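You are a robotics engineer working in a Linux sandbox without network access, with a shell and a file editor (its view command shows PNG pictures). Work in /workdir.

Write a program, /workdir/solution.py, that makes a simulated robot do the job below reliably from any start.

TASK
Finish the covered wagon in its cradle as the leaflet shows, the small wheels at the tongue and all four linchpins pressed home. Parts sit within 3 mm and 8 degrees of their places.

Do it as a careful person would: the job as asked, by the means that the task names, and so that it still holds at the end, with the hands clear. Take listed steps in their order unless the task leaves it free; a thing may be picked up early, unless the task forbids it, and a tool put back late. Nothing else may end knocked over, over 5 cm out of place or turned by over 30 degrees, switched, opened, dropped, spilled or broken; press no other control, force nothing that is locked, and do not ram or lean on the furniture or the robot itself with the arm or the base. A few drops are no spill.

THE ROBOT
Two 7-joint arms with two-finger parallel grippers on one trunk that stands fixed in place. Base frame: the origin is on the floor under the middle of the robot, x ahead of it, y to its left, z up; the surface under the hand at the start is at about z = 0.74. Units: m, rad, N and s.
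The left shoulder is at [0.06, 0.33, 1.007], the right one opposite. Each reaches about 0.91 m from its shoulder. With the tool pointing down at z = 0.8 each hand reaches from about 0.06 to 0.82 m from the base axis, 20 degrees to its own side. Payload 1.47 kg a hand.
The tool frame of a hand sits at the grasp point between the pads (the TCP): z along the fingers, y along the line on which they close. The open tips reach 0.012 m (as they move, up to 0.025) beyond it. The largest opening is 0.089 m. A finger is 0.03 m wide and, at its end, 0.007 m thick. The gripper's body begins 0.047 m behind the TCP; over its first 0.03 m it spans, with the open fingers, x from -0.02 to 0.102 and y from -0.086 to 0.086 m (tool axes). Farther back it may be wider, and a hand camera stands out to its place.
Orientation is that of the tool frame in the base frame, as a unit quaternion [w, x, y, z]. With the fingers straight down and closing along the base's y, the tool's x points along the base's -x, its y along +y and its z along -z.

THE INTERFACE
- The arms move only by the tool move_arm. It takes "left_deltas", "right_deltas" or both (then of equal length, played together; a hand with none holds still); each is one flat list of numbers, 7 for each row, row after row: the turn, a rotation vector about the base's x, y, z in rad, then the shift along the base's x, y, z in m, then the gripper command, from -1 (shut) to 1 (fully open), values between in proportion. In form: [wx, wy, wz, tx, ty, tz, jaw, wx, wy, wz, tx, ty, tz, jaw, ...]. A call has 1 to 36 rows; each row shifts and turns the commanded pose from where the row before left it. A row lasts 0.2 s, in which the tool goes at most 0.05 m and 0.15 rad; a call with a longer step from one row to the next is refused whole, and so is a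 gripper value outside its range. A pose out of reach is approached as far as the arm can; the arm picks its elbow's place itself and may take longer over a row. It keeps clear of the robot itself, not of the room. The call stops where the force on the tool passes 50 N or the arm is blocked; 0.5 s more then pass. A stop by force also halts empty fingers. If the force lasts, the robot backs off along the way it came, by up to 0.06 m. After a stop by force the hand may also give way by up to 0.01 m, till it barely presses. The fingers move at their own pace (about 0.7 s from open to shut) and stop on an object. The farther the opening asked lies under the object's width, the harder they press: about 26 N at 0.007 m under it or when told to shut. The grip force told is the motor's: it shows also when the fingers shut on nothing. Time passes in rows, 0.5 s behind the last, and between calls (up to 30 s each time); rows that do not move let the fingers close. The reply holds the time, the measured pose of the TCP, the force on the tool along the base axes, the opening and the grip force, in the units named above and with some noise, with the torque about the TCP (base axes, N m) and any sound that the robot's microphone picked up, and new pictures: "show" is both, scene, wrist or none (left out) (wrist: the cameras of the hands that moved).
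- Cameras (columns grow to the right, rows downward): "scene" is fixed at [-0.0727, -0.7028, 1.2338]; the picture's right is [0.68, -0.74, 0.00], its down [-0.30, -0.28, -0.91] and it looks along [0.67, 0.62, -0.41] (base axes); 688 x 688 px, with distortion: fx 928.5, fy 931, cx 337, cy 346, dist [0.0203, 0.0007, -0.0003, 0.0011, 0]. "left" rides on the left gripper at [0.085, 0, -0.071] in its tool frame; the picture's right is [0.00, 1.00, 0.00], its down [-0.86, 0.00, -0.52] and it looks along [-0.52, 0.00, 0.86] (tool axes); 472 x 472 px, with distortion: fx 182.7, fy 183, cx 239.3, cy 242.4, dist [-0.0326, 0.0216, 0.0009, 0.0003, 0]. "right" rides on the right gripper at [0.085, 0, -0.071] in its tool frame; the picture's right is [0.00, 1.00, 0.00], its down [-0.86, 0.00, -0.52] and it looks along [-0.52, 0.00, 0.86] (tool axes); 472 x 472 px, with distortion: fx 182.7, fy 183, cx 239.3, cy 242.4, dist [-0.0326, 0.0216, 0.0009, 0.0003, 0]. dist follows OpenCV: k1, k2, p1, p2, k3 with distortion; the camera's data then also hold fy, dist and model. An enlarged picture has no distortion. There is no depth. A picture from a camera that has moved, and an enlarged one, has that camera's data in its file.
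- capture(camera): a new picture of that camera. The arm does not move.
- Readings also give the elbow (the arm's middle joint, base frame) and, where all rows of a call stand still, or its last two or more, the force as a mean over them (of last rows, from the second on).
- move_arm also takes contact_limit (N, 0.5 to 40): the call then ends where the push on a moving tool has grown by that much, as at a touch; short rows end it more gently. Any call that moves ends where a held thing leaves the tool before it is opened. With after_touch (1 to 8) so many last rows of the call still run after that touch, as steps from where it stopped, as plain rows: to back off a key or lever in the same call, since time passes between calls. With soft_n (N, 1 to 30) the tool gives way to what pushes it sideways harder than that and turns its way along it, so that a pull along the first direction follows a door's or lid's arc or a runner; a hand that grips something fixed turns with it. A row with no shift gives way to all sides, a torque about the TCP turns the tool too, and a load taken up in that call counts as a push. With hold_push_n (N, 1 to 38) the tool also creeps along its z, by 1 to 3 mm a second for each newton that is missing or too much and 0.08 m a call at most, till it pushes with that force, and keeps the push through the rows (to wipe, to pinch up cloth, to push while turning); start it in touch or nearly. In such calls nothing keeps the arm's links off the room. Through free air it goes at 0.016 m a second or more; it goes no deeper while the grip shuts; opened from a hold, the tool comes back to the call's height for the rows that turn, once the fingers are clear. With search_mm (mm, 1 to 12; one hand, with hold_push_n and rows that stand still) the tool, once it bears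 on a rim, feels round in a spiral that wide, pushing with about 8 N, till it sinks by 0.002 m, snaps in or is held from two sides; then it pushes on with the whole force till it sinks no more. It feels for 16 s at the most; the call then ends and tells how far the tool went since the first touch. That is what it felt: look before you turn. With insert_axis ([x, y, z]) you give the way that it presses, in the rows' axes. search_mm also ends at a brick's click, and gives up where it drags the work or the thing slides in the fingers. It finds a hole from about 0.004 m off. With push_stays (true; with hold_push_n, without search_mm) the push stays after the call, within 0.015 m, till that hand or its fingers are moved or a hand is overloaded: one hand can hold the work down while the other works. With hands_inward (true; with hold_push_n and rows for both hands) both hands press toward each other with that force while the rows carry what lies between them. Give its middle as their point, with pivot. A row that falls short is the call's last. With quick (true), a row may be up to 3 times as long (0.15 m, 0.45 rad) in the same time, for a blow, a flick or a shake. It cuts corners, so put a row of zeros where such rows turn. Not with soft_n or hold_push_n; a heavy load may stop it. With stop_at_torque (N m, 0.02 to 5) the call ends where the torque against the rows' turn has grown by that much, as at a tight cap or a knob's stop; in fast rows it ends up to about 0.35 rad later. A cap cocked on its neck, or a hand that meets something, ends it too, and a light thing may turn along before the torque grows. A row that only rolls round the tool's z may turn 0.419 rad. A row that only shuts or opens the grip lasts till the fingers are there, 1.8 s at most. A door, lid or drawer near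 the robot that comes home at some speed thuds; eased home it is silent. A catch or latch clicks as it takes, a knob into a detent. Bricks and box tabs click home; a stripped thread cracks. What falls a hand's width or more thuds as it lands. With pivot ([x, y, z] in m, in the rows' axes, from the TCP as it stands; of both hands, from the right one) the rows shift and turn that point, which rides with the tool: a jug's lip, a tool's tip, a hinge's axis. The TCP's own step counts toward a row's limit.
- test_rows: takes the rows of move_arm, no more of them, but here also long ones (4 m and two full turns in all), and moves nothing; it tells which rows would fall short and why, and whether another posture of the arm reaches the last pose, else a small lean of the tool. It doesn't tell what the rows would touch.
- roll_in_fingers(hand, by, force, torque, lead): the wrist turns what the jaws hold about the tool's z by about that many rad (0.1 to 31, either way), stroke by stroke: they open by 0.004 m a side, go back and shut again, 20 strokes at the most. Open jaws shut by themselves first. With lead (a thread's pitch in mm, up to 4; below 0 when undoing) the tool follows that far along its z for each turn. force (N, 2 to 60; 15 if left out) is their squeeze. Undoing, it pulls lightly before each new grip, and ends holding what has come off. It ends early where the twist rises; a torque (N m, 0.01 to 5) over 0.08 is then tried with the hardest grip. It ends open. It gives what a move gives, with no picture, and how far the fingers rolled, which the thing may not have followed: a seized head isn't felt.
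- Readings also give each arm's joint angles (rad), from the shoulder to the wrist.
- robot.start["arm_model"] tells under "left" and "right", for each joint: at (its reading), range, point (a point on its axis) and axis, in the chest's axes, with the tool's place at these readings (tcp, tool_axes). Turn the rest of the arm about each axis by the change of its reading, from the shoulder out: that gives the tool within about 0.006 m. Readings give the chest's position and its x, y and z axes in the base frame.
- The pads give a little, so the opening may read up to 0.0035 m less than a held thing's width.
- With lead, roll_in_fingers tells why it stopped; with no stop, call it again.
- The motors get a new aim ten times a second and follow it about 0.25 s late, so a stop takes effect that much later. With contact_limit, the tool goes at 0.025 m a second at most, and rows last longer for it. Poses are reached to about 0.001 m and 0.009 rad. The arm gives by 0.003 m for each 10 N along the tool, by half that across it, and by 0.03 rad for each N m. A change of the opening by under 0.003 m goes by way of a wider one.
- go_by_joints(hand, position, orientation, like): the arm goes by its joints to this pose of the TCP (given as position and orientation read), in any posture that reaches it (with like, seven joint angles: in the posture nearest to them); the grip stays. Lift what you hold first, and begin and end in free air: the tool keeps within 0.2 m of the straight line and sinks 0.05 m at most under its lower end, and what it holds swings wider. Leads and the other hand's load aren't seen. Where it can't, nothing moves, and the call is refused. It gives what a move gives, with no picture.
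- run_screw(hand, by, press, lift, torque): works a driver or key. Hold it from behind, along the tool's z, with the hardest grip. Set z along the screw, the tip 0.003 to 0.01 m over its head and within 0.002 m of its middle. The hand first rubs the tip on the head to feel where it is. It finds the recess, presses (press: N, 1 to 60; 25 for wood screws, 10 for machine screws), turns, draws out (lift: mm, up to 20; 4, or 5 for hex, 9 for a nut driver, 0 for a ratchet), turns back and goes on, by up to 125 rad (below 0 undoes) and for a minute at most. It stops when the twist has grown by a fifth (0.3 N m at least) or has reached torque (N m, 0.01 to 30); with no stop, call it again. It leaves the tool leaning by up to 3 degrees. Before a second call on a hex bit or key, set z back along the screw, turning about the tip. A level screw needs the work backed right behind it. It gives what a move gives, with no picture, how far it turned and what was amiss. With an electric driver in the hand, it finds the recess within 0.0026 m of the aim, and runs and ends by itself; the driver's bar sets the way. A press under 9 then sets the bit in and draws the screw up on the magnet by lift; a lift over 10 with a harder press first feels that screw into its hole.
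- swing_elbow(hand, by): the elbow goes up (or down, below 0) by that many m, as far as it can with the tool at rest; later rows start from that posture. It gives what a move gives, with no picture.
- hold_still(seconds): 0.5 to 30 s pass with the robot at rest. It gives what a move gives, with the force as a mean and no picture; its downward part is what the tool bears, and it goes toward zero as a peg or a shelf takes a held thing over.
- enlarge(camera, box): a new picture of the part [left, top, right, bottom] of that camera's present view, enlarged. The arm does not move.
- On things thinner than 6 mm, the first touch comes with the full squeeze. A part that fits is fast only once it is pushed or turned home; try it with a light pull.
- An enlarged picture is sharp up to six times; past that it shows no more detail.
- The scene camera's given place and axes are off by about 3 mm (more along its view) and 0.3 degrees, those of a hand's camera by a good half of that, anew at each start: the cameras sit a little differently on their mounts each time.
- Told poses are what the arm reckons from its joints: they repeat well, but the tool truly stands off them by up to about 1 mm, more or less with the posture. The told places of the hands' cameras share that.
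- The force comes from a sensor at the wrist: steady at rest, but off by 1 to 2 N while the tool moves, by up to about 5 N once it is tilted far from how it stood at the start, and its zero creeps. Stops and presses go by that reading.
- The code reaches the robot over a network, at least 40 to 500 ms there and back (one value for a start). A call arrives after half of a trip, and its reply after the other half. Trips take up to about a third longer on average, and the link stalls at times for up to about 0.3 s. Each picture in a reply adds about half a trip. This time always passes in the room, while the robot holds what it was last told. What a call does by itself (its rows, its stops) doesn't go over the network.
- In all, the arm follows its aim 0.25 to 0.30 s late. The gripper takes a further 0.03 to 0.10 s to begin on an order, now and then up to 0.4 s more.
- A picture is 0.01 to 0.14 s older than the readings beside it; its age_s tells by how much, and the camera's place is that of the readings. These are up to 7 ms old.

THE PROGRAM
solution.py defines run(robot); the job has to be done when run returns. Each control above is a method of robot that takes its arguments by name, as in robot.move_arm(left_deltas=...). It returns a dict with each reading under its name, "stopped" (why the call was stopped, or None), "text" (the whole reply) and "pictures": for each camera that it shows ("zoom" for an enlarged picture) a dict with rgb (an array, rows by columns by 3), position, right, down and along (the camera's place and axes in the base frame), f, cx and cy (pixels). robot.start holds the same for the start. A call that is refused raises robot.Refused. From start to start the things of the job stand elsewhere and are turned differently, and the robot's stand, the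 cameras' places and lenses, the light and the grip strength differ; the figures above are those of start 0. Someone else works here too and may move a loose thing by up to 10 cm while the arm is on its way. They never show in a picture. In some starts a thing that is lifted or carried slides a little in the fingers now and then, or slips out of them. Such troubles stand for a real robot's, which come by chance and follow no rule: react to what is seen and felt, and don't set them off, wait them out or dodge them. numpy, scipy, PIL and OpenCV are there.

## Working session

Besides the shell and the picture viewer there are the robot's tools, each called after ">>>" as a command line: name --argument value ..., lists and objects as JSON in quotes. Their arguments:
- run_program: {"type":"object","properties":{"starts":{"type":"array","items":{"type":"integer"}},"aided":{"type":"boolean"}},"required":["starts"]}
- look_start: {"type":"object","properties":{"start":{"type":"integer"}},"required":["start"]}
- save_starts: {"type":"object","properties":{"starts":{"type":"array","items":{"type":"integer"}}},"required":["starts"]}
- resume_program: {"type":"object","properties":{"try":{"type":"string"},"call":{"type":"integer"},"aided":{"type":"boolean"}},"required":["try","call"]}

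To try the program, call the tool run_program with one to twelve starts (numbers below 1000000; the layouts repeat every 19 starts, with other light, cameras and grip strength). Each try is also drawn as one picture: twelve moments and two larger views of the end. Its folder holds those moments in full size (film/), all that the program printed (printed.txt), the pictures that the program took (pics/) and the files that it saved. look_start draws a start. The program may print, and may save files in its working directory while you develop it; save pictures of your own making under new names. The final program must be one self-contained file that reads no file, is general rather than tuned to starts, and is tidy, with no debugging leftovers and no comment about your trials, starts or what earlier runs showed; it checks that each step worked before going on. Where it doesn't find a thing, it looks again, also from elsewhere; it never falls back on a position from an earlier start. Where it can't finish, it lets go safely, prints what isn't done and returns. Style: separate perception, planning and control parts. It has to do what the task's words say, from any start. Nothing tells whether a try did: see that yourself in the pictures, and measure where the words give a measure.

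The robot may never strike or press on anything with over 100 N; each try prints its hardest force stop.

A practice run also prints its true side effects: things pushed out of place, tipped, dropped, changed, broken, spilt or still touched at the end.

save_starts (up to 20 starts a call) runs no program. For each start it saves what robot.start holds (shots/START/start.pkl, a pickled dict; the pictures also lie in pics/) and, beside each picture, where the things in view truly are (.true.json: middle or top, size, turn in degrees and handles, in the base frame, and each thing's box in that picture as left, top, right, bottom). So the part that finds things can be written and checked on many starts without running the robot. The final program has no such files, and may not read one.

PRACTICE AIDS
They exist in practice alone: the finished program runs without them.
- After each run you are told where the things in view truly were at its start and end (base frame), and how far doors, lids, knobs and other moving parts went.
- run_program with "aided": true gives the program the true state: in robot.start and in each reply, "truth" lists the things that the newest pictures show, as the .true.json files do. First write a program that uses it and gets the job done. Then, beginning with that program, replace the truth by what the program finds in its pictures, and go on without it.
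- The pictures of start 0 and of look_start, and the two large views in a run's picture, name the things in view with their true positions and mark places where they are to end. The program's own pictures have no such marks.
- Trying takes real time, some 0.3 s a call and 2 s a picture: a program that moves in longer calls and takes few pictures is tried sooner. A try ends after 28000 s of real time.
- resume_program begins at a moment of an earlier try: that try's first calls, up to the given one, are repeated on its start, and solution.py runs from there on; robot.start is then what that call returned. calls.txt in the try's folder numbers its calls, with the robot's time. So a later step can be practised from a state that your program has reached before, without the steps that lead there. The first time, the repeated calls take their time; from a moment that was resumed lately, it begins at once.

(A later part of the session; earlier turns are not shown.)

```bash
cd /workdir; cat src/c_perception.py
```

```text
# ======================================================================================
# Perception
# ======================================================================================

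LEAST_MERIT, SURE_MERIT = 0.36, 0.45


def camera_pose(picture):
    axes = np.transpose([picture[key] for key in ("right", "down", "along")])
    return frame(Rotation.from_matrix(axes).as_matrix(), picture["position"])


def ramp(value, low, high):
    return np.clip((value - low) / (high - low), 0, 1)


def paint_maps(rgb, white):
    """How much each pixel looks like each paint: 1 if it surely does, 0.5 if it may be that paint in shade."""
    light = np.log(np.minimum(rgb / white, 255 / white.max()) + 6).astype(np.float32)
    a, b, level = light[..., 0] - light[..., 1], light[..., 1] - light[..., 2], light.max(2)
    shade = 0.5 * ramp(level - np.percentile(level, 85), -1.1, -1.6)
    red = ramp(a - 1.5 * b, 0.2, 0.45)
    ivory = ramp(a + 2 * b, 0.05, 0.14) * ramp(a, 0.17, 0.12) * ramp(a, -0.1, -0.03) * ramp(b, 0.5, 0.35)
    glare = ramp(rgb.min(2), 220, 240) * (0.5 + 0.5 * ramp(level - np.median(level), 0.1, 0.25))
    return {"red": np.maximum(red, shade),
            "yellow": ramp(b - a, 0.3, 0.5) * ramp(b, 0.45, 0.7) * ramp(a, -0.15, -0.05),
            "green": np.maximum(ramp(a, -0.08, -0.18) * ramp(b, -0.03, 0.07), 0.6 * shade),
            "blue": ramp(a + b, -0.25, -0.5) * ramp(b, -0.05, -0.15),
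            "brown": np.maximum(ramp(a, 0.28, 0.38) * ramp(a - b, -0.13, -0.04) * (1 - red), shade),
            "tan": ramp(a + b, 0.15, 0.3) * ramp(a, 0.05, 0.12),
            "cream": np.maximum(ivory * ramp(shade, 0.3, 0), glare).astype(np.float32)}


class View:
    """One picture of a hand's camera, with the gripper that stands in its way."""

    def __init__(self, picture, tool, mount, opening, white):
        self.camera = tool @ mount
        self.eye, self.focal = self.camera[:3, 3], picture["f"]
        self.lens = np.array([[self.focal, 0, picture["cx"]], [0, self.focal, picture["cy"]], [0, 0, 1]])
        self.matrix = self.lens @ inverse(self.camera)[:3]
        self.gripper = (gripper_shape(round(opening, 4)), tool)
        self.rgb = cv2.GaussianBlur(picture["rgb"].astype(np.float32), (0, 0), 0.8)
        self.size, self.white = len(self.rgb), white
        gx, gy = (cv2.Scharr(self.rgb, -1, *order, scale=1 / 32) for order in ((1, 0), (0, 1)))
        level = cv2.dilate(self.rgb.max(2), np.ones((9, 9), np.uint8)) + 15
        self.structure = np.dstack([(a * b).mean(2) / level ** 2 for a, b in ((gx, gx), (gx, gy), (gy, gy))])

    def paints(self):
        return paint_maps(self.rgb, self.white)

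    def project(self, points):
        """Pixels and depths of points."""
        seen = points @ self.matrix[:, :3].T + self.matrix[:, 3]
        depth = np.maximum(seen[..., 2], 1e-3)
        return seen[..., :2] / depth[..., None], depth

    def sample(self, image, points, outside):
        """The values of a map of this view where the rows of points show."""
        pixels = self.project(np.atleast_2d(points))[0].astype(np.float32)
        pixels = pixels if pixels.ndim > 2 else pixels[None]
        return cv2.remap(image, pixels, None, cv2.INTER_LINEAR, borderValue=outside)

    def uncovered(self, screens):
        """A map that is 1 where neither the gripper nor a screen covers the picture."""
        free = np.ones((self.size, self.size), np.float32)
        for shape, pose in (self.gripper, *screens):
            for corners in shape.solids:
                pixels, depth = self.project(apply(pose, corners))
                if (depth > 0.01).sum() > 2:
                    hull = cv2.convexHull(pixels[depth > 0.01].clip(-9999, 9999).astype(np.int32))
                    cv2.fillConvexPoly(free, hull, 0)
        return cv2.erode(free, np.ones((7, 7), np.uint8))

    def over_table(self, low, high):
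        """A map that is 1 where the camera looks toward this rectangle of the table."""
        plane = np.array([[high[0] - low[0], 0, low[0]], [0, high[1] - low[1], low[1]], [0, 0, TABLE], [0, 0, 1]])
        v, u = np.mgrid[:self.size, :self.size]
        x, y, w = np.moveaxis(np.dstack([u, v, np.ones_like(u)]) @ inverse(self.matrix @ plane).T, 2, 0)
        return ((x > 0) & (x < w) & (y > 0) & (y < w)).astype(np.float32)

    def shows(self, points, screens=()):
        """Which points lie in the picture and behind none of the screens, given as (shape, pose)."""
        pixels = self.project(points)[0]
        shown = ((pixels > 2) & (pixels < self.size - 3)).all(1)
        for shape, pose in screens:
            back = inverse(pose)
            shown[shown] = ~shape.hides(apply(back, points[shown]), apply(back, self.eye))
        return shown

    def edge_strength(self, direction):
        """A map (0 to 1) of the edges whose normal has this direction."""
        c, s = np.cos(direction), np.sin(direction)
        across = self.structure @ np.float32([c * c, 2 * c * s, s * s])
        energy = np.maximum(0, across - 8 * (self.structure[..., 0] + self.structure[..., 2] - across))
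        return (energy / (energy + 0.03 ** 2)) ** 2

    def crossings(self, pixels, normals, reach):
        """Offsets and strengths (0 to 1) of the edges that cross each line through a pixel along its normal."""
        steps = np.arange(-reach - 1, reach + 2)
        grid = (pixels[:, None] + steps[:, None] * normals[:, None]).astype(np.float32)
        xx, xy, yy = np.moveaxis(cv2.remap(self.structure, grid, None, cv2.INTER_LINEAR), 2, 0)
        across = xx * normals[:, :1] ** 2 + 2 * xy * normals[:, :1] * normals[:, 1:] + yy * normals[:, 1:] ** 2
        slope = np.sqrt(np.maximum(across, 0))
        before, here, after = slope[:, :-2], slope[:, 1:-1], slope[:, 2:]
        energy = np.maximum(0, across - 4 * (xx + yy - across))[:, 1:-1] * ((here >= before) & (here > after))
        nudge = np.clip((after - before) / np.maximum(4 * here - 2 * before - 2 * after, 1e-9), -0.5, 0.5)
        return steps[1:-1] + nudge, energy / (energy + 0.03 ** 2)


class Edges:
    """The edges that a shape should show in a view, and the edges that the picture has near them."""

    def __init__(self, shape, pose, view, screens, reach):
        index = shape.edges_seen(apply(inverse(pose), view.eye))
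        self.scale = view.focal / view.project(apply(pose, shape.middle))[1]
        stride = max(1, int(2 / (shape.spacing * self.scale)), len(index) // 900)
        index = index[::stride]
        if shape is not view.gripper[0]:
            screens = [*screens, view.gripper]
        self.index = index = index[view.shows(apply(pose, shape.points[index]), screens)]
        points = apply(pose, shape.points[index])
        self.pixels, depth = view.project(points)
        rates = (view.matrix[:2, :3] - self.pixels[:, :, None] * view.matrix[2, :3]) / depth[:, None, None]
        along = (rates @ (shape.tangents[index] @ pose[:3, :3].T)[:, :, None])[..., 0]
        self.normals = normals = unit(along[:, ::-1] * (1, -1))
        self.lengths = shape.weights[index] * shape.spacing * stride * np.linalg.norm(along, axis=1) / self.scale
        by_shift = (normals[:, None] @ rates)[:, 0]
        self.rates = np.hstack([by_shift, np.cross(points - apply(pose, shape.middle), by_shift)])
        self.offsets = self.strengths = np.zeros((0, 1))
        if len(index) and reach:
            self.offsets, self.strengths = view.crossings(self.pixels, normals, int(min(reach * self.scale, 80)) + 2)

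    def matches(self, motion, blur):
        """For each edge point after the motion: how well it is met, its miss, and the miss to be expected."""
        sigma = np.hypot(blur * self.scale, 0.6)
        misses = self.offsets - (self.rates @ motion)[:, None]
        votes = self.strengths ** 2 * np.exp(-0.5 * (misses / sigma) ** 2)
        return votes.max(1), (votes * misses).sum(1) / (votes.sum(1) + 1e-9), sigma


class Fit:
    """Where a shape was found: its pose, the share of its edges that were met, and their length."""

    def __init__(self, pose, support, length):
        self.pose, self.support, self.length = pose, support, length


def leeway(shifts, turns, axes=np.eye(3), pivot=(0, 0, 0)):
    """Stiffness that ties a fit to its first guess.

    The spreads (mm, degrees) hold along the given axes, for a pivot at this offset from the shape's middle.
    """
    spreads = np.r_[np.ones(3) * shifts * MM, np.ones(3) * turns * DEG]
    lever = np.block([[axes.T, axes.T @ np.cross(pivot, np.eye(3))], [np.zeros((3, 3)), axes.T]])
    return lever.T @ np.diag(spreads ** -2.0) @ lever


def fit(shape, guess, views, stiffness, reach, finest, screens=(), start=None):
    """Moves a shape until its edges lie on those of the pictures, looking ever less far for them."""
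    pose = guess if start is None else start
    levels = max(2, int(np.log(reach / finest) / np.log(1.7)) + 2)
    for blur in np.geomspace(reach, finest, levels):
        sets = [Edges(shape, pose, view, screens, 3 * blur) for view in views]
        middle = apply(pose, shape.middle)
        strayed = np.r_[middle - apply(guess, shape.middle), rotation_between(guess, pose)]
        motion = np.zeros(6)
        for _ in range(5):
            curvature, pull = stiffness.copy(), -stiffness @ (strayed + motion)
            for edges in sets:
                met, miss, sigma = edges.matches(motion, blur)
                weights = edges.lengths / 0.003 * met / sigma ** 2
                curvature += edges.rates.T @ (edges.rates * weights[:, None])
                pull += edges.rates.T @ (weights * miss)
            motion += np.linalg.solve(curvature, pull)
        pose = shift(motion[:3]) @ turn_about(middle, motion[3:]) @ pose
    length = sum(edges.lengths.sum() for edges in sets)
    met = sum(edges.lengths @ edges.matches(motion, finest)[0] for edges in sets)
    return Fit(pose, met / max(length, 1e-6), length)


def camera_mount(view):
    """How the camera truly sits on the tool, from a view of the open fingers; and how well they were met."""
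    shape, tool = view.gripper
    found = fit(shape, tool, [view], leeway(2, 0.15, pivot=view.eye - apply(tool, shape.middle)), 0.003, 0.0001)
    return inverse(found.pose) @ view.camera, found.support


def white_of(view):
    """The colour cast of a camera, from the grey bench ahead of its hand."""
    x, y = view.gripper[1][:2, 3]
    spots = np.array(list(itertools.product(x + np.linspace(0, 0.2, 40), y + np.linspace(-0.2, 0.3, 80), [TABLE])))
    rgb = view.sample(view.rgb, spots, 0)[0]
    rgb = rgb[(rgb.min(1) > 50) & (rgb.max(1) < 248) & (rgb.max(1) < 1.45 * rgb.min(1))]
    return np.median(rgb / rgb.mean(1, keepdims=True), axis=0) if len(rgb) > 20 else np.ones(3)


class Search:
    """Looks for things of one paint in several views: first for the paint itself, then for their edges."""

    CELL = 0.004

    def __init__(self, paint, views, screens=(), covers=()):
        """Screens may stand before what is sought; whatever shows on covers is not looked at."""
        self.views, self.screens = views, list(screens)
        self.free = [view.uncovered(covers) for view in views]
        self.maps = [np.where(free > 0, view.paints[paint], np.float32(0.4)) for view, free in zip(views, self.free)]

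    def spots(self, low, high, radius, count, ground=None):
        """The points of a region, over the ground, round which the views agree on most paint; the best first."""
        columns, rows = (np.subtract(high, low)[:2] / self.CELL).astype(int)
        heights = np.arange(low[2], high[2], 1.5 * self.CELL)
        votes, seen = np.zeros((2, len(heights), rows, columns), np.float32)
        for view, free, paint in zip(self.views, self.free, self.maps):
            free = free * view.over_table(low, high) if ground else free
            layers = cv2.blur(np.dstack([ramp(paint, 0.5, 1) * free, free]), (3, 3))
            for k, height in enumerate(heights):
                plane = np.array([[self.CELL, 0, low[0]], [0, self.CELL, low[1]], [0, 0, height], [0, 0, 1]])
                flat = cv2.warpPerspective(layers, view.matrix @ plane, (columns, rows),
                                           flags=cv2.INTER_LINEAR | cv2.WARP_INVERSE_MAP)
                votes[k] += flat[..., 0]
                seen[k] += flat[..., 1]
        y, x = np.mgrid[:rows, :columns]
        if ground:
            votes *= heights[:, None, None] > ground.height(np.dstack([x, y]) * self.CELL + low[:2], 0.003) + 0.002
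        votes = gaussian_filter(votes / (seen + 1), np.array([1 / 1.5, 1, 1]) * radius / 4 / self.CELL)
        best, spots = votes.max(0), []
        while len(spots) < count and best.max() > 0.02:
            j, i = np.unravel_index(best.argmax(), best.shape)
            spots.append(np.array([low[0] + i * self.CELL, low[1] + j * self.CELL, heights[votes[:, j, i].argmax()]]))
            best[np.hypot(x - i, y - j) * self.CELL < radius + self.CELL] = 0
        return spots

    def near(self, spot):
        """The views that show the spot, with their maps."""
        return [(view, paint) for view, free, paint in zip(self.views, self.free, self.maps)
                if view.sample(free, spot, 0).item() > 0.5]

    @staticmethod
    def coverage(points, poses, near):
        """The share of the points that show the paint, for each pose."""
        placed = apply(poses, points)
        return np.mean([view.sample(paint, placed, 0.4).mean(1) for view, paint in near], axis=0)

    def slide(self, points, poses, near, step, level=False):
        """The poses shifted to where the points show most paint, and their coverage."""
        moves = np.array(list(itertools.product((0, -1, 1), (0, -1, 1), (0,) if level else (0, -1, 1))))
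        for size in step * np.array([1, 1, 0.6, 0.35, 0.2]):
            tried = np.repeat(poses[:, None], len(moves), 1)
            tried[..., :3, 3] += size * moves
            scores = self.coverage(points, tried.reshape(-1, 4, 4), near).reshape(len(poses), -1)
            poses = tried[np.arange(len(poses)), scores.argmax(1)]
        return poses, scores.max(1)


def find_standing(shape, painted, search, region, radius, headings):
    """Fit of a thing that stands upright on the bench, from the points of it that show the paint sought."""
    middle = painted.mean(0)
    low, high = (np.r_[corner, TABLE + middle[2] + k * MM] for k, corner in enumerate(region))
    fits = []
    for spot in search.spots(low, high, radius, 2):
        poses = np.array([shift(spot) @ turn(heading * EZ) @ shift(-middle) for heading in headings])
        poses, scores = search.slide(painted, poses, list(zip(search.views, search.maps)), radius / 4, level=True)
        fits += [fit(shape, pose, search.views, leeway((8, 8, 0.7), (0.2, 0.2, 5)), 0.005, 0.0005, search.screens)
                 for pose in poses[np.argsort(-scores)[:3]]]
    return max(fits, key=lambda found: found.support * found.length, default=Fit(None, 0, 0))


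def find_wagon(views):
    return find_standing(BODY, BOX_RIM, Search("blue", views), ((0.3, -0.3), (0.85, 0.3)), 0.06,
                         np.arange(-24, 25, 4) * DEG)


def find_board(side, cradle, views):
    search = Search("tan", views, covers=[(BODY, cradle), (CRADLE, cradle)])
    region = cradle[:2, 3] + np.sort([(-0.15, side * 0.15), (0.1, side * 0.42)], axis=0)
    return find_standing(BOARDS[side], BOARD_FACE, search, region, 0.14, np.arange(-30, 31, 3) * DEG)


def find_leaflet(cradle, views):
    guesses = [cradle @ shift((x, y, 0)) @ turn(heading * DEG * EZ)
               for x in np.arange(0.14, 0.29, 0.025) for y in np.arange(-0.12, 0.07, 0.045) for heading in (-9, 0)]
    fits = [fit(LEAFLET, guess, views, leeway((20, 20, 1), (0.3, 0.3, 6)), 0.012, 0.003) for guess in guesses]
    return max(fits, key=lambda found: found.support * found.length)


class Patch:
    """A small copy of a view's paint and edges round a spot, on which a shape is tried at all shifts at once."""

    RADIUS, REACH, HALF, DIRECTIONS = 24, 28, 64, 12

    def __init__(self, view, paint, spot, radius):
        self.view, self.spot = view, spot
        self.centre, depth = view.project(spot)
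        self.zoom = self.RADIUS * depth / (radius * view.focal)
        warp = np.c_[self.zoom * np.eye(2), self.HALF - self.zoom * self.centre]
        size = (2 * self.HALF + 1,) * 2
        spread = np.ones((int(1 / self.zoom) | 1,) * 2, np.uint8)
        layers = []
        for direction in np.arange(self.DIRECTIONS) * np.pi / self.DIRECTIONS:
            strength = cv2.dilate(view.edge_strength(direction), spread)
            strength = cv2.dilate(cv2.warpAffine(strength, warp, size, borderValue=0.25), np.ones((3, 3), np.uint8))
            layers.append(cv2.GaussianBlur(strength, (0, 0), 1))
        layers.append(cv2.warpAffine(paint, warp, size, borderValue=0.4))
        self.windows = np.lib.stride_tricks.sliding_window_view(np.array(layers), (2 * self.REACH + 1,) * 2, (1, 2))

    def offsets(self, moves):
        """Where these shifts of a shape lie in a table of scores."""
        return (self.zoom * (self.view.project(self.spot + moves)[0] - self.centre) + self.REACH)[None].astype("f")

    def _scores(self, layers, pixels, weights):
        corner = np.round(self.zoom * (pixels - self.centre)).astype(int) + self.HALF - self.REACH
        x, y = corner.clip(0, self.windows.shape[1] - 1).T
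        return np.tensordot((weights / max(weights.sum(), 1e-9)).astype("f"), self.windows[layers, y, x], 1)

    def edge_scores(self, edges):
        layers = np.round(np.arctan2(*edges.normals.T[::-1]) / np.pi * self.DIRECTIONS).astype(int) % self.DIRECTIONS
        return self._scores(layers, edges.pixels, edges.lengths)

    def paint_scores(self, points):
        return self._scores(-1, self.view.project(points)[0], np.ones(len(points)))


class PartSearch(Search):
    """Looks for the loose parts of one kind. The ground is the relief of all that they may lie on."""

    def __init__(self, kind, views, bench, ground):
        super().__init__(kind.paint, views, bench.things(loose=False), [(LEAFLET, bench.furniture[LEAFLET])])
        self.kind, self.ground = kind, ground

    def merit(self, found, near):
        """How well a fit explains edges and paint; a part can neither hover nor sink into the bench or beyond it."""
        points = apply(found.pose, self.kind.points)
        amiss = max(self.ground.clearance(points, 0.003), TABLE - points[:, 2].min(),
                    self.ground.sides[0] - points[:, 1].min(), points[:, 1].max() - self.ground.sides[1])
        paint = self.coverage(self.kind.painted, found.pose[None], near).item()
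        return np.sqrt(found.support * paint) * min(1, found.length / 0.05) - 0.3 * ramp(amiss, 0.003, 0.012)

    def guesses(self, spot, near):
        """The likeliest poses round a spot: every attitude is tried at every shift, against edges and paint."""
        kind = self.kind
        poses = shift(spot) @ kind.attitudes
        moves = np.array(list(itertools.product(np.linspace(-0.7, 0.7, 21), repeat=3))) * kind.shape.radius
        scores, weights = np.zeros((len(poses), len(moves))), np.full((len(poses), 1), 0.1)
        for view, paint in near:
            patch = Patch(view, paint, spot, kind.shape.radius)
            offsets = patch.offsets(moves)
            for k, pose in enumerate(poses):
                edges = Edges(kind.shape, pose, view, self.screens, 0)
                weight = edges.lengths.sum() / kind.shape.radius
                table = patch.edge_scores(edges) + 0.5 * patch.paint_scores(apply(pose, kind.painted))
                scores[k] += weight * cv2.remap(table, offsets, None, cv2.INTER_LINEAR)[0]
                weights[k] += weight
        lowest = apply(poses, kind.shape.corners)[..., 2].min(1, keepdims=True) + moves[:, 2]
        scores = scores / weights - 0.5 * ramp(TABLE - lowest, 0.003, 0.012)
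        poses[:, :3, 3] += moves[scores.argmax(1)]
        return poses[np.argsort(-scores.max(1))[:6]]

    def examine(self, spot, *known):
        """The best fit of the part near a spot, and its merit; poses known from before are tried as well."""
        near = sorted(self.near(spot), key=lambda pair: distance(pair[0].eye, spot) / pair[0].focal)[:5]
        if not near:
            return None, 0
        shape, views = self.kind.shape, [view for view, _ in near]
        fits = [fit(shape, pose, views, leeway(4, 10), shape.radius / 12, 0.001, self.screens)
                for pose in (*known, *self.guesses(spot, near))]
        return max(((found, self.merit(found, near)) for found in fits), key=lambda pair: pair[1])

    def candidates(self, low, high, count):
        """The parts that may lie at the likeliest spots of a region."""
        results = [self.examine(spot) for spot in self.spots(low, high, self.kind.shape.radius, count, self.ground)]
        return [Part(self.kind, found.pose, merit) for found, merit in results if merit > LEAST_MERIT]


def overlap(a, b):
    """Whether two parts would have to share space."""
    points = apply(inverse(a.pose) @ b.pose, b.kind.points)
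    return distance(a.centre, b.centre) < 0.008 or (a.kind.shape.gap(points) < 0.001).mean() > 0.12


def hole_down(pose, views, screens, expected):
    """The pose of a barrel, turned so that its hole is where the pictures show it, else its axis is as expected."""
    spots = np.array(list(itertools.product(np.linspace(-8, 8, 33), repeat=2))) * MM
    spots = np.c_[spots, 0 * spots[:, 0]][np.hypot(*spots.T) < 0.008]
    middle = np.hypot(*spots[:, :2].T) < 0.0045
    poses = [pose, turn_about(BARREL.centre(pose), np.pi * pose[:3, 0]) @ pose]
    evidence = [0.02 * end[:3, 2] @ expected for end in poses]
    for (k, end), view in itertools.product(enumerate(poses), views):
        facing = unit(end[:3, 3] - view.eye) @ end[:3, 2]
        if facing > 0.25 and view.shows(end[None, :3, 3], [view.gripper, *screens])[0]:
            light = view.sample(view.rgb, apply(end, spots), 0)[0, :, 0] + 6
            darkness = np.log(np.median(light) / np.percentile(light[middle], 20))
            evidence[k] += facing * np.log(np.median(light) / 6) * np.clip(darkness - 0.3, -0.3, 0.3)
    return poses[int(np.argmax(evidence))]


def grounded(kind, pose, ground, tolerance):
    """The pose put down on the ground, if it is that near to it."""
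    gap = ground.clearance(apply(pose, kind.points), 0)
    return shift(-gap * EZ) @ pose if abs(gap) < tolerance else pose


def find_parts(bench, ground, views):
    """The parts that are not on the wagon yet, as many of them as the views show."""
    low, high = (bench.cradle[:3, 3] + (*corner, z) for corner, z in zip(np.transpose(BENCH), (0.006, 0.135)))
    low[0], high[0] = low[0] - 0.01, low[0] + 0.56
    wanted = {kind: sum(place.kind is kind and place not in bench.mounted for place in PLACES) for kind in KINDS}
    candidates = []
    for kind in filter(wanted.get, KINDS):
        alike = sum(count for other, count in wanted.items() if other.paint == kind.paint)
        candidates += PartSearch(kind, views, bench, ground).candidates(low, high, alike + max(4, len(views) // 4))
    known = [Part(place.kind, bench.wagon @ pose) for place, pose in bench.mounted.items()]
    parts = []
    for part, phantom in itertools.product(candidates, bench.phantoms):
        part.merit -= 0.15 * (phantom.kind is part.kind and distance(phantom.centre, part.centre) < 0.012)
    for part in sorted(candidates, key=lambda part: -part.merit):
        if wanted[part.kind] and not any(overlap(other, part) for other in known + parts):
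            wanted[part.kind] -= 1
            part.pose = part.kind.levelled(part.pose, (22 if part.kind in (PIN, BARREL) else 7) * DEG)
            if part.kind is BARREL:
                part.pose = hole_down(part.pose, views, bench.things(loose=False), EZ)
            part.pose = grounded(part.kind, part.pose, ground, 0.005)
            parts.append(part)
    return parts


def find_again(part, bench, ground, views):
    """The exact pose of a part from near, or None if it is not where it was."""
    kind = part.kind
    search = PartSearch(kind, views, bench, ground)
    search.screens = bench.things(without=[part])
    found, merit = search.examine(part.centre, part.pose)
    if merit < LEAST_MERIT:
        return None
    pose = fit(kind.shape, found.pose, views, leeway(2, 4), 0.0012, 0.0002, search.screens).pose
    if kind is BARREL:
        pose = hole_down(pose, views, search.screens, part.pose[:3, 2])
    return grounded(kind, kind.levelled(pose, 3 * DEG), ground, 0.0025)


def find_body(bench, views, screens=()):
    """The wagon's body from near; it may have shifted or tipped a little in its cradle."""
    screens = bench.things(without=[BODY]) + list(screens)
    return fit(BODY, bench.wagon, views, leeway((1.5, 1.5, 1), (1.5, 1, 0.7)), 0.002, 0.00015, screens)


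def find_held(bench, kind, held, view):
    """The fit of a part in the fingers, which keep it in their plane but may have let it slide or turn."""
    tool, screens = view.gripper[1], bench.things(loose=False)
    guess, axes = tool @ held, tool[:3, :3]
    firm = fit(kind.shape, guess, [view], leeway((0.4, 0.15, 0.4), (1, 1.5, 1), axes), 0.001, 0.00012, screens)
    middle = kind.centre(guess)
    across = unit(np.cross(axes[:, 1], middle - view.eye))
    starts = [shift(slide * across) @ turn_about(middle, pitch * axes[:, 1]) @ guess
              for slide in (0, -0.0035, 0.0035, -0.007, 0.007, 0.011) for pitch in (0, -0.25, 0.25)]
    loose = leeway((2, 0.2, 3), (2, 8, 2), axes)
    slid = max((fit(kind.shape, guess, [view], loose, 0.002, 0.00012, screens, start) for start in starts),
               key=lambda found: found.support)
    return slid if slid.support > 1.15 * firm.support + 0.03 else firm


def paint_share(kind, pose, views, screens):
    """How much of the part's paint the views show where it would be seen in this pose."""
    points = apply(pose, kind.painted)
    samples = [view.sample(view.paints[kind.paint], points, 0)[0][view.shows(points, [view.gripper, *screens])]
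               for view in views]
    return sum(map(np.sum, samples)) / (sum(map(len, samples)) + 1)


def find_mounted(bench, place, views):
    """The fit of a part on its peg or in its hole, or None if there is none."""
    kind, screens = place.kind, bench.things(without=[place])
    stiffness = leeway(0.4 + 3 * np.abs(place.way), 2, bench.wagon[:3, :3])
    lengths = [place.remaining(bench.mounted.get(place, place.pose)), 0, 0.3 * place.stroke, 0.6 * place.stroke]
    found = max((fit(kind.shape, bench.wagon @ place.before(length), views, stiffness, 0.0015, 0.0002, screens)
                 for length in set(lengths)), key=lambda found: found.support)
    return found if found.support > 0.18 and paint_share(kind, found.pose, views, screens) > 0.2 else None
```

```bash
cd /workdir; cat src/d_planning.py
```

```text
# ======================================================================================
# Planning
# ======================================================================================

CARRY = TABLE + 0.06       # the hand and its load travel above this height
STEEPEST = 70 * DEG        # lean of the tool from straight down
CANT, UTMOST_CANT = 24 * DEG, 40 * DEG      # slope of the line on which the fingers close
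EYE = np.array([0.085, 0, -0.071])      # about where the camera rides on the tool
PICK_GAP, RELEASE_GAP = 0.005, 0.002      # from each pad to the part
LEAD = 0.003               # a part waits this far before its hole or peg
DROPS = (0.0015, 0.005, 0.01)      # a part is let go as low over the bench as the fingers allow
DOWN = frame(np.diag([-1, 1, -1]))


def looking(position, heading=0.0, lean=0.0):
    """Tool pose with the fingers down, or leaning ahead, and the camera looking along the heading."""
    return shift(position) @ turn(heading * EZ) @ turn(-lean * EY) @ DOWN


def withdrawn(tools, length):
    """Tool poses drawn back from what the fingers enclose: as nearly upward as the pads' plane allows."""
    closing = tools[..., :3, 1]
    poses = tools.copy()
    poses[..., :3, 3] += length * unit(EZ - closing * closing[..., 2:])
    return poses


@functools.lru_cache(maxsize=256)
def gripper_points(opening):
    """Points on the edges of the fingers and knuckles, and on the rest of the gripper."""
    solids = hand_solids(opening)
    fingers, knuckles = Shape(finger_solids(opening), spacing=0.004), Shape(solids[:2], spacing=0.008)
    return np.vstack([fingers.points, fingers.corners, knuckles.points]), cloud(solids[2:], 0.018)


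def outline(opening, grasp=None):
    """Points on the gripper and on what it holds, in the tool's frame."""
    load = [apply(grasp.held[0], grasp.kind.points)] if grasp else []
    return np.vstack([*gripper_points(round(opening, 3)), *load])


class Relief:
    """Height of the things on the bench. What stays over it can come and go straight from above."""

    CELL = 0.0005

    def __init__(self, cradle, things):
        self.origin = cradle[:2, 3] + (-0.35, -0.7)
        self.heights = np.full((1600, 2800), TABLE, np.float32)
        self.sides = cradle[1, 3] + np.array(BENCH[1])
        first, last = ((self.sides - self.origin[1]) / self.CELL).astype(int)
        self.heights[:, :first] = self.heights[:, last:] = 2 * TABLE
        self.grown = {}
        for shape, pose in things:
            for corners, planes in zip(shape.solids, shape.planes):
                self._draw(apply(pose, corners), planes @ inverse(pose))

    def _draw(self, corners, planes):
        cells = (corners[:, :2] - self.origin) / self.CELL
        low = np.clip(cells.min(0), 0, self.heights.shape).astype(int)
        high = np.clip(cells.max(0) + 2, 0, self.heights.shape).astype(int)
        if (high <= low).any():
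            return
        inside = np.zeros(high - low, np.uint8)
        cv2.fillConvexPoly(inside, cv2.convexHull(np.round(cells - low).astype(np.int32)[:, ::-1].copy()), 1)
        x, y = (self.origin[k] + np.arange(low[k], high[k]) * self.CELL for k in (0, 1))
        top = np.full(inside.shape, corners[:, 2].max())
        for a, b, c, d in planes[planes[:, 2] > 0.1]:
            top = np.minimum(top, -(a * x[:, None] + b * y + d) / c)
        patch = self.heights[low[0]:high[0], low[1]:high[1]]
        np.maximum(patch, top, out=patch, where=inside > 0)

    def height(self, points, margin):
        """The greatest height within the margin of each point."""
        if margin not in self.grown:
            step = max(1, int(margin / self.CELL / 5))
            coarse = cv2.dilate(self.heights, np.ones((step, step), np.uint8))[::step, ::step]
            size = 2 * round(margin / self.CELL / step) + 1
            disc = cv2.getStructuringElement(cv2.MORPH_ELLIPSE, (size, size))
            self.grown[margin] = cv2.dilate(np.ascontiguousarray(coarse), disc), step * self.CELL
        heights, cell = self.grown[margin]
        i, j = (np.clip((points[..., k] - self.origin[k]) / cell + 0.5, 0, heights.shape[k] - 1).astype(int)
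                for k in (0, 1))
        return heights[i, j]

    def clearance(self, points, margin):
        """How far each set of points could sink before it comes within the margin of something."""
        return (points[..., 2] - self.height(points, margin)).min(-1)

    def over(self, start, goal, points):
        """Poses that take the points up, over all that lies between, and down to the goal."""
        path = np.array([blend(start, goal, part) for part in np.linspace(0, 1, 15)])
        top = (path[:, 2, 3] + np.clip(0.006 - self.clearance(apply(path, points), 0.006), 0, 0.2)).max()
        return [shift((top - pose[2, 3]) * EZ) @ pose for pose in (start, goal)] + [goal]

    def in_sight(self, eyes, point):
        """Which of the eyes see the point over the things."""
        rays = point + unit(eyes - point)[:, None] * np.linspace(0.008, 0.09, 40)[:, None]
        return self.clearance(rays, 0) > 0

    def flat_spots(self, cradle, radius):
        """Points where there is level ground all round."""
        x, y = np.meshgrid(np.arange(-0.18, 0.13, 0.01), np.arange(-0.48, 0.49, 0.01))
        spots = apply(cradle, np.c_[x.ravel(), y.ravel(), 0 * x.ravel()])
        rim = lathe([(r * radius / MM, 0) for r in (0.4, 0.7, 1)], sides=16)
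        heights = self.height(spots[:, None] + rim, 0.01)
        spots[:, 2] = heights.max(1)
        level = np.abs(self.height(spots[:, None] + rim, 0) - spots[:, 2:]).max(1) < 0.001
        return spots[level & (spots[:, 2] < TABLE + BOARD_THICKNESS + 0.001) & (np.abs(y.ravel()) > 0.1)]

    def raised(self, pose, points):
        """The pose lifted to where the points are free to travel."""
        placed = apply(pose, points)
        rise = max(0, CARRY - placed[:, 2].min(), min(0.2, 0.025 - self.clearance(placed, 0.02)))
        return shift(rise * EZ) @ pose


class Arm:
    """Kinematics of one arm, for many postures at once."""

    TWISTS = (0.0, -0.8, 0.8)      # settings of the spare third joint

    def __init__(self, start, name):
        model = start["arm_model"][name]
        chest = frame(np.transpose(start["chest axes"]), start["chest position"])
        self.rest, self.limits = np.array(model["at"]), np.array(model["range"])
        self.points = apply(chest, model["point"])
        self.axes = unit(model["axis"] @ chest[:3, :3].T)
        self.tool = chest @ frame(Rotation.from_matrix(np.transpose(model["tool_axes"])).as_matrix(), model["tcp"])
        self.screws = np.zeros((7, 4, 4))
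        for screw, point, axis in zip(self.screws, self.points, self.axes):
            screw[:3, :3], screw[:3, 3] = np.cross(np.eye(3), axis), np.cross(point, axis)

    def chain(self, joints):
        """Tool poses, and a point and the direction of each joint's axis."""
        pose = np.tile(np.eye(4), (len(joints), 1, 1))
        points, axes = [], []
        for point, axis, screw, by in zip(self.points, self.axes, self.screws, (joints - self.rest).T):
            points.append(pose[:, :3, :3] @ point + pose[:, :3, 3])
            axes.append(pose[:, :3, :3] @ axis)
            by = by[:, None, None]
            pose = pose @ (np.eye(4) + np.sin(by) * screw + (1 - np.cos(by)) * (screw @ screw))
        return pose @ self.tool, np.stack(points, 1), np.stack(axes, 1)

    def seeds(self, poses, twist):
        ahead = poses[:, :3, 3] - 0.25 * poses[:, :3, 2] - self.points[0]
        joints = np.tile([0, 0.1, twist, 1.6, 0, 1.3, 0], (len(poses), 1))
        joints[:, 0] = np.arctan2(ahead[:, 1], ahead[:, 0]) * self.axes[0, 2] - twist
        return joints

    def solve(self, poses, joints):
        """Joints that reach the poses, found from the given ones, and whether they do."""
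        joints = joints.copy()
        for _ in range(25):
            tool, points, axes = self.chain(joints)
            error = np.hstack([(poses - tool)[:, :3, 3], 0.25 * (poses - tool)[:, :3, 2]])
            if np.abs(error).max() < 1e-5:
                break
            rates = np.dstack([np.cross(axes, tool[:, None, :3, 3] - points),
                               0.25 * np.cross(axes, tool[:, None, :3, 2])])
            rates[:, (2, 6)] = 0
            step = np.linalg.solve(rates @ rates.swapaxes(1, 2) + 2e-4 * np.eye(7), rates @ error[..., None])[..., 0]
            joints += step / np.maximum(1, 2.5 * np.abs(step).max(1, keepdims=True))
        now, wanted = tool[:, :3, 0], poses[:, :3, 0]
        joints[:, 6] += np.arctan2((np.cross(now, wanted) * axes[:, 6]).sum(1), (now * wanted).sum(1))
        joints[:, 6] = (joints[:, 6] + np.pi) % (2 * np.pi) - np.pi
        return joints, np.abs(error).max(1) < 0.001

    def strain(self, joints):
        """A cost that grows toward the joints' limits and toward postures that move badly."""
        tool, points, axes = self.chain(joints)
        rates = np.dstack([np.cross(axes, tool[:, None, :3, 3] - points), 0.25 * axes])
        agility = np.linalg.svd(rates, compute_uv=False)[:, -1]
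        room = np.minimum(joints - self.limits[:, 0], self.limits[:, 1] - joints).min(1)
        cost = 3 * np.maximum(0, 0.6 - room) + 30 * np.maximum(0, 0.08 - agility) + 0.3 * np.abs(joints[:, 2])
        return np.where((room > 0.12) & (agility > 0.026), cost, np.inf)

    def links(self, joints):
        """Points along the forearm, from the elbow to the wrist, and then down the tool."""
        tool, points, _ = self.chain(joints)
        forearm = np.linspace(points[:, 3], points[:, 5], 6, axis=1)
        return np.hstack([forearm, apply(tool, np.array([[0, 0, -0.2], [0, 0, -0.1], [0.04, 0, -0.04]]))])

    def skeleton(self, joints):
        """Points along the whole arm in one posture, from its foot on."""
        shoulder, links = self.chain(joints[None])[1][0, 1], self.links(joints[None])[0]
        return np.vstack([np.linspace((*shoulder[:2], TABLE), shoulder, 5), np.linspace(shoulder, links[0], 5), links])


class Space:
    """What one arm may do among the things on the bench and beside the other, resting arm.

    Mishaps are tool poses on the way to which something went wrong; poses like them are shunned.
    """

    def __init__(self, arm, relief, other_links, mishaps):
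        self.arm, self.relief, self.other_links, self.mishaps = arm, relief, other_links, mishaps

    def room(self, joints):
        """How much the arm's links have to spare in each posture."""
        links = self.arm.links(joints)
        forearm = links[:, :6]
        beside = np.minimum(forearm[..., 1] - self.relief.sides[0], self.relief.sides[1] - forearm[..., 1])
        return np.min([self.relief.clearance(forearm, 0.07) - 0.075,
                       (beside - np.linspace(0.125, 0.08, 6)).min(1),
                       np.linalg.norm(links[:, 5:, :2] - self.arm.points[0, :2], axis=2).min(1) - 0.17,
                       np.linalg.norm(links[:, :, None] - self.other_links, axis=3).min((1, 2)) - 0.17], axis=0)

    def postures(self, poses, rises=0.0):
        """The best joints for each pose raised by its rise, such that the arm can also sink to it; and their cost."""
        count = len(self.arm.TWISTS)
        above = poses.copy()
        above[:, 2, 3] += rises
        joints = np.vstack([self.arm.seeds(poses, twist) for twist in self.arm.TWISTS])
        cost = np.zeros(len(joints))
        for level in (poses, above):
            joints, reached = self.arm.solve(np.tile(level, (count, 1, 1)), joints)
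            room = self.room(joints)
            cost = np.maximum(cost, np.where(reached & (room > 0), self.arm.strain(joints), np.inf)
                              + 20 * np.maximum(0, 0.03 - room))
        best = cost.reshape(count, -1).argmin(0) * len(poses) + np.arange(len(poses))
        return joints[best], cost[best]

    def misgivings(self, poses):
        """A cost for each pose that grows with the number of mishaps near it."""
        count = sum((np.linalg.norm((poses - mishap)[:, :3, 3], axis=1) < 0.05)
                    & (np.linalg.norm((poses - mishap)[:, :3, :3], axis=(1, 2)) < 0.7) for mishap in self.mishaps)
        return 1.5 * count ** 2

    def can_glide(self, joints, start, *goals):
        """Whether the arm can pass at ease from its posture through some near poses."""
        if distance(start[:3, 3], goals[0][:3, 3]) > 0.15 or np.linalg.norm(rotation_between(start, goals[0])) > 0.5:
            return False
        ends, reached = self.arm.solve(np.array(goals), np.tile(joints, (len(goals), 1)))
        return bool(reached.all() and np.abs(ends - joints).max() < 1 and self.room(ends).min() > 0
                    and self.arm.strain(ends).max() < self.postures(goals[-1][None], Planner.RISE)[1][0] + 0.7)

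    def route(self, start, goal, points, retreat):
        """Postures to pass through, the goal last, that keep the arm and the points on its tool clear.

        The retreat is a posture high above the bench that may serve as one of them.
        """
        def spare(postures):
            path = np.vstack([np.linspace(a, b, 16) for a, b in zip(postures, postures[1:])])
            clear = self.relief.clearance(apply(self.arm.chain(path)[0], points), 0.012) - 0.012
            return np.minimum(clear, self.room(path) + 0.015)

        routes = [[start, goal]]
        plain = np.linspace(start, goal, 3)
        for rise, back in ((0.05, 0), (0.12, 0.05), (0.05, -0.07), (0.2, 0.12)):
            moved, reached = self.arm.solve(shift((-back, 0, rise)) @ self.arm.chain(plain)[0], plain)
            first, between, last = np.where(reached[:, None], moved, plain)
            routes += [[start, between, goal], [start, first, between, last, goal], [start, first, retreat, last, goal]]
        routes.append([start, retreat, goal])
        for postures in routes:
            spares = spare(postures)
            if spares.min() >= min(0, spares[0], spares[-1]) - 0.002:
                return [b for a, b in zip(postures, postures[1:]) if not np.array_equal(a, b)]
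        return None


class Grasps:
    """Ways to hold a kind of part: its poses in the tool's frame, its widths there, and their costs."""

    SIDES = np.array([0, -4, 4, -7, 7, -9, 9, -10.5, 10.5, -12, 12, -13.5, 13.5]) * MM
    DEPTHS = np.array([3, 4.5, 6.5, 9, 13]) * MM

    def __init__(self, kind, held, widths, costs, groups):
        """The grasps of one group differ only by a small shift."""
        self.kind, self.held, self.widths, self.costs, self.groups = kind, held, widths, costs, groups

    def __getitem__(self, index):
        return Grasps(self.kind, self.held[index], self.widths[index], self.costs[index], self.groups[index])

    @classmethod
    def single(cls, kind, held, width):
        return cls(kind, held[None], np.array([width]), np.zeros(1), np.zeros(1, int))

    @classmethod
    @functools.lru_cache(maxsize=None)
    def every(cls, kind):
        sides = cls.SIDES if kind.is_round else cls.SIDES[[0, 3, 4]]
        offsets = np.array([(side, 0, -depth) for side in sides for depth in cls.DEPTHS])
        rows = []
        ways = itertools.product(kind.grips, (1, -1), np.arange(0, 360, 7.5) * DEG)
        for group, ((axis, width, contact), sign, pitch) in enumerate(ways):
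            if kind.is_round and (pitch > 10 * DEG if axis[2] else sign < 0):      # a twin gives the same
                continue
            tip, centre = fingertip(width), contact.mean(0)
            ahead = np.roll(axis, 1)
            held = turn(pitch * EY) @ frame([ahead, sign * axis, np.cross(ahead, sign * axis)]) @ shift(-centre)
            held = np.array([shift(offset + tip * EZ) @ held for offset in offsets])
            points = apply(held, contact)
            inside = np.minimum(0.014 - np.abs(points[..., 0]), tip - 0.0014 - points[..., 2])
            cover = ramp(inside, -0.0005, 0.0005).mean(1)
            costs = (6 * (1 - cover) + 2 * ramp(inside, 0.005, 0).mean(1) + 30 * np.abs(offsets[:, 0])
                     + 60 * np.linalg.norm(np.cross(centre - kind.shape.middle, axis)))
            x, y, z = np.moveaxis(apply(held, kind.points), 2, 0)
            pinched = (np.abs(y) > width / 2 + 0.001) & (np.abs(x) < 0.0175) & (z < tip + 0.0015)
            fits = (cover > 0.4) & (z.min(1) > -0.04) & ~pinched.any(1)
            rows += [(pose, width, cost, group) for pose, cost in zip(held[fits], costs[fits])]
        return cls(kind, *(np.array(column) for column in zip(*rows)))

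    @classmethod
    def pushing(cls, kind):
        """Ways to push a part home: the shut fingertips on a pin's head, or a finger on either side of a hub."""
        rows = []
        if kind is PIN:
            for pitch in np.arange(-3, 4) * 7.5 * DEG:
                tip = fingertip(0) + 0.0042 * abs(np.sin(pitch))
                held = shift(tip * EZ) @ turn(pitch * EY) @ DOWN @ turn(np.pi / 2 * EZ) @ shift(-0.027 * EZ)
                rows.append((held, 0.0, 0, len(rows)))
        else:
            stances = ((0, 0.006), (15 * DEG, 0), (30 * DEG, 0))
            for side, (pitch, depth), (width, cost) in itertools.product((-1, 1), stances, ((0.016, 0), (0.019, 5))):
                facing = frame([side * EZ, side * EX, EY])
                corner = (-side * 0.016, 0, fingertip(width) - depth)
                held = shift(corner) @ turn(side * pitch * EY) @ facing @ shift(-0.007 * EZ)
                rows.append((held, width, cost, len(rows)))
        return cls(kind, *(np.array(column) for column in zip(*rows)))


class Move:
    """A carry of a part by one hand: to the wagon, where it is let go short of home, or to a perch on the bench."""

    def __init__(self, cost, part, hand, grasp, pick):
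        self.cost, self.part, self.hand, self.grasp, self.pick = cost, part, hand, grasp, pick
        self.short, self.perch, self.gap = 0.0, None, PICK_GAP


def cheapest(moves):
    return min((move for move in moves if move and np.isfinite(move.cost)), key=lambda move: move.cost, default=None)


class Planner:
    """Chooses grasps that serve both where a part lies and where it has to go."""

    TIERS = ((0.004, 0.003, 0), (0.0025, 0.002, 1), (0.0012, 0.0012, 3))      # room beside, room below, cost
    LAST_TIER = (0.0005, 0.0005, 6)
    RISE = 0.06

    def __init__(self, bench, relief, spaces, tight):
        """The relief leaves the part out. The spaces are those of the hands, in the order of preference.

        A tight planner makes do with less room: for a part in a corner, or one that is in the fingers already.
        """
        self.bench, self.relief, self.spaces = bench, relief, spaces
        self.tiers, self.cant = (self.TIERS + (self.LAST_TIER,), UTMOST_CANT) if tight else (self.TIERS, CANT)

    def _crowding(self, tools, width, gap):
        """The cost of the narrowness round the gripper at each tool pose."""
        fingers, rest = gripper_points(round(width + 2 * gap, 3))
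        tips = np.vstack([*finger_solids(width), *finger_solids(width + 2 * gap)])
        fingers = np.vstack([fingers, tips])
        costs = np.full(len(tools), np.inf)
        least = self.tiers[-1][0]
        passed = np.flatnonzero(self.relief.clearance(apply(tools, tips), least) > least)
        for chunk in np.array_split(passed, len(passed) // 2000 + 1):
            chunk = chunk[self.relief.clearance(apply(tools[chunk], rest), 0.01 + 2 * least) > 0.003 + 2 * least]
            placed = apply(tools[chunk], fingers)
            for beside, below, cost in self.tiers:
                clear = self.relief.clearance(placed, beside) > below
                costs[chunk[clear]] = cost
                chunk, placed = chunk[~clear], placed[~clear]
        return costs

    def options(self, grasps, pose, gap=PICK_GAP, entry=None):
        """For each hand, the cost and the best tool pose of each grasp on a part in this pose.

        The entry is the shift from this pose to where the part starts onto the wagon.
        """
        count = len(grasps.kind.twins)
        tools = ((pose @ grasps.kind.twins)[None] @ inverse(grasps.held)[:, None]).reshape(-1, 4, 4)
        lean, cant = np.arccos(np.clip(-tools[:, 2, 2], -1, 1)), np.arcsin(np.minimum(1, np.abs(tools[:, 2, 1])))
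        allowed = (lean < STEEPEST) & (cant < self.cant)
        costs = np.where(allowed, 2 * lean ** 2 + 5 * cant, np.inf)
        for width in np.unique(grasps.widths):
            chosen = np.flatnonzero(allowed & (np.repeat(grasps.widths, count) == width))
            crowding = self._crowding(tools[chosen], width, gap)
            canted = cant[chosen] > 3 * DEG
            drawn_back = withdrawn(tools[chosen[canted]], 0.02)
            crowding[canted] = np.maximum(crowding[canted], self._crowding(drawn_back, width, gap))
            if entry is not None and np.hypot(*entry[:2]) > 0.003:
                crowding = np.maximum(crowding, self._crowding(shift(entry) @ tools[chosen], width, gap))
            costs[chosen] += crowding
        chosen = np.flatnonzero(np.isfinite(costs))
        groups = (grasps.groups[:, None] * count + np.arange(count)).ravel()[chosen]
        _, first, member = np.unique(groups, return_index=True, return_inverse=True)
        samples = tools[chosen[first]]
        results = {}
        for rank, (hand, space) in enumerate(self.spaces.items()):
            total = costs.copy()
            if len(chosen):
                extra = space.postures(samples, self.RISE)[1] + space.misgivings(samples) + 0.3 * rank
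                if entry is not None:
                    extra += 1.5 * ~self.relief.in_sight(apply(samples, EYE[None])[:, 0], pose[:3, 3] + entry)
                total[chosen] += extra[member]
            best = total.reshape(-1, count).argmin(1) + count * np.arange(len(grasps.held))
            results[hand] = total[best], tools[best]
        return results

    def nearest(self, grasp, pose, tool, gap):
        """The tool pose for a single grasp on a part in this pose that is turned least from a given one.

        None if it is turned much or too crowded.
        """
        tools = pose @ grasp.kind.twins @ inverse(grasp.held[0])
        cosines = (np.einsum("nij,ij->n", tools[:, :3, :3], tool[:3, :3]) - 1) / 2
        best = tools[cosines.argmax()]
        usable = cosines.max() > np.cos(20 * DEG) and np.isfinite(self._crowding(best[None], grasp.widths[0], gap)[0])
        return best if usable else None

    def onto(self, grasps, place, short):
        """The options for putting the part on the wagon."""
        entry = -self.bench.wagon[:3, :3] @ place.way * (place.stroke - short + LEAD)
        return self.options(grasps, self.bench.wagon @ place.before(short), RELEASE_GAP, entry)

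    def push(self, place, short):
        """The best way to push a part home; its pick is the tool pose at the end of the push."""
        pushes = Grasps.pushing(place.kind)
        entry = -self.bench.wagon[:3, :3] @ place.way * (short + LEAD)
        options = self.options(pushes, self.bench.wagon @ place.pose, 0, entry)
        return self._carry(None, pushes, options, options)

    def _carry(self, part, grasps, starts, ends):
        """The cheapest move between two sets of options, or None."""
        moves = []
        for hand in self.spaces if len(grasps.held) else ():
            costs = grasps.costs + starts[hand][0] + ends[hand][0]
            best = costs.argmin()
            moves.append(Move(costs[best], part, hand, grasps[[best]], starts[hand][1][best]))
        return cheapest(moves)

    @staticmethod
    def _usable(grasps, options):
        """The grasps that some hand can use, with their options."""
        usable = np.flatnonzero(np.isfinite([costs for costs, _ in options.values()]).any(0))
        return grasps[usable], {hand: (costs[usable], tools[usable]) for hand, (costs, tools) in options.items()}

    def direct(self, part, place):
        """The best move of the part to its place, or None."""
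        every = Grasps.every(part.kind)
        grasps, starts = self._usable(every, self.options(every, part.pose))
        moves = []
        for extra, short in enumerate(place.shorts if len(grasps.held) else ()):
            move = self._carry(part, grasps, starts, self.onto(grasps, place, short))
            if move:
                move.cost, move.short = move.cost + 2 * extra, short
                moves.append(move)
        return cheapest(moves)

    def perches(self, kind, near, drop, ups):
        """Poses in which a part could be let go, this high over some free spots near a point."""
        spots, cradle = [], self.bench.cradle
        home = (near + (0.5, 0, TABLE)) / 2
        for room in (0.03, 0.015, 0.005):
            flat = self.relief.flat_spots(cradle, kind.shape.radius + room)
            for spot in sorted(flat, key=lambda spot: distance(spot, home)):
                if len(spots) < 3 and all(distance(spot, other) > 0.12 for other in spots):
                    spots.append(spot)
        poses = []
        for spot, up, heading in itertools.product(spots, ups, np.arange(0, 360, 45) * DEG):
            pose = kind.resting(up, spot + drop * EZ, heading)
            if all(distance(pose[:3, 3], other[:3, 3]) > 0.09 or kind.twist(pose, other) > 0.1 for other in poses):
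                poses.append(pose)
        return poses

    def _perchings(self, part, grasps, starts, drop, ups):
        """The best move to each of the perches that the grasps can serve."""
        for pose in self.perches(part.kind, part.centre, drop, ups) if len(grasps.held) else ():
            move = self._carry(part, grasps, starts, self.options(grasps, pose, RELEASE_GAP))
            if move:
                move.perch = pose
                yield move

    def detour(self, part, place):
        """The best move to a perch from which the part can go to its place, or None."""
        every = Grasps.every(part.kind)
        first, starts = self._usable(every, self.options(every, part.pose))
        second, ends = self._usable(every, self.onto(every, place, place.shorts[-1]))
        for drop in DROPS if len(second.held) else ():
            moves = list(self._perchings(part, first, starts, drop, part.kind.steady))
            for move in moves:
                onward = self._carry(part, second, self.options(second, shift(-drop * EZ) @ move.perch), ends)
                move.cost += onward.cost if onward else np.inf
            if cheapest(moves):
                return cheapest(moves)
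        return None

    def rescue(self, part):
        """The best move that gets a part out of a corner and onto as good a side as can be, or None."""
        every = Grasps.every(part.kind)
        grasps, starts = self._usable(every, self.options(every, part.pose, RELEASE_GAP))
        for up, drop in itertools.product(part.kind.rests, DROPS):
            move = cheapest(self._perchings(part, grasps, starts, drop, [up]))
            if move:
                move.gap = RELEASE_GAP
                return move
        return None

    def letting_go(self, hand, grasp, pose, tool):
        """The tool pose in which to let go of a held part.

        That is in the given pose if it can be, else on a free spot: lying well, or at least as the tool now holds it.
        """
        kind, as_held = grasp.kind, [(tool @ grasp.held[0])[2, :3]]
        choices = itertools.chain([[shift(rise * EZ) @ pose] for rise in (0, 0.0015, 0.004)],
                                  (self.perches(kind, kind.centre(pose), drop, ups)
                                   for ups in (kind.steady, kind.rests, as_held) for drop in DROPS))
        for poses in choices:
            options = [self.options(grasp, pose, RELEASE_GAP)[hand] for pose in poses]
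            costs, tools = min(options, key=lambda option: option[0][0], default=([np.inf], None))
            if np.isfinite(costs[0]):
                return tools[0]
        return None
```

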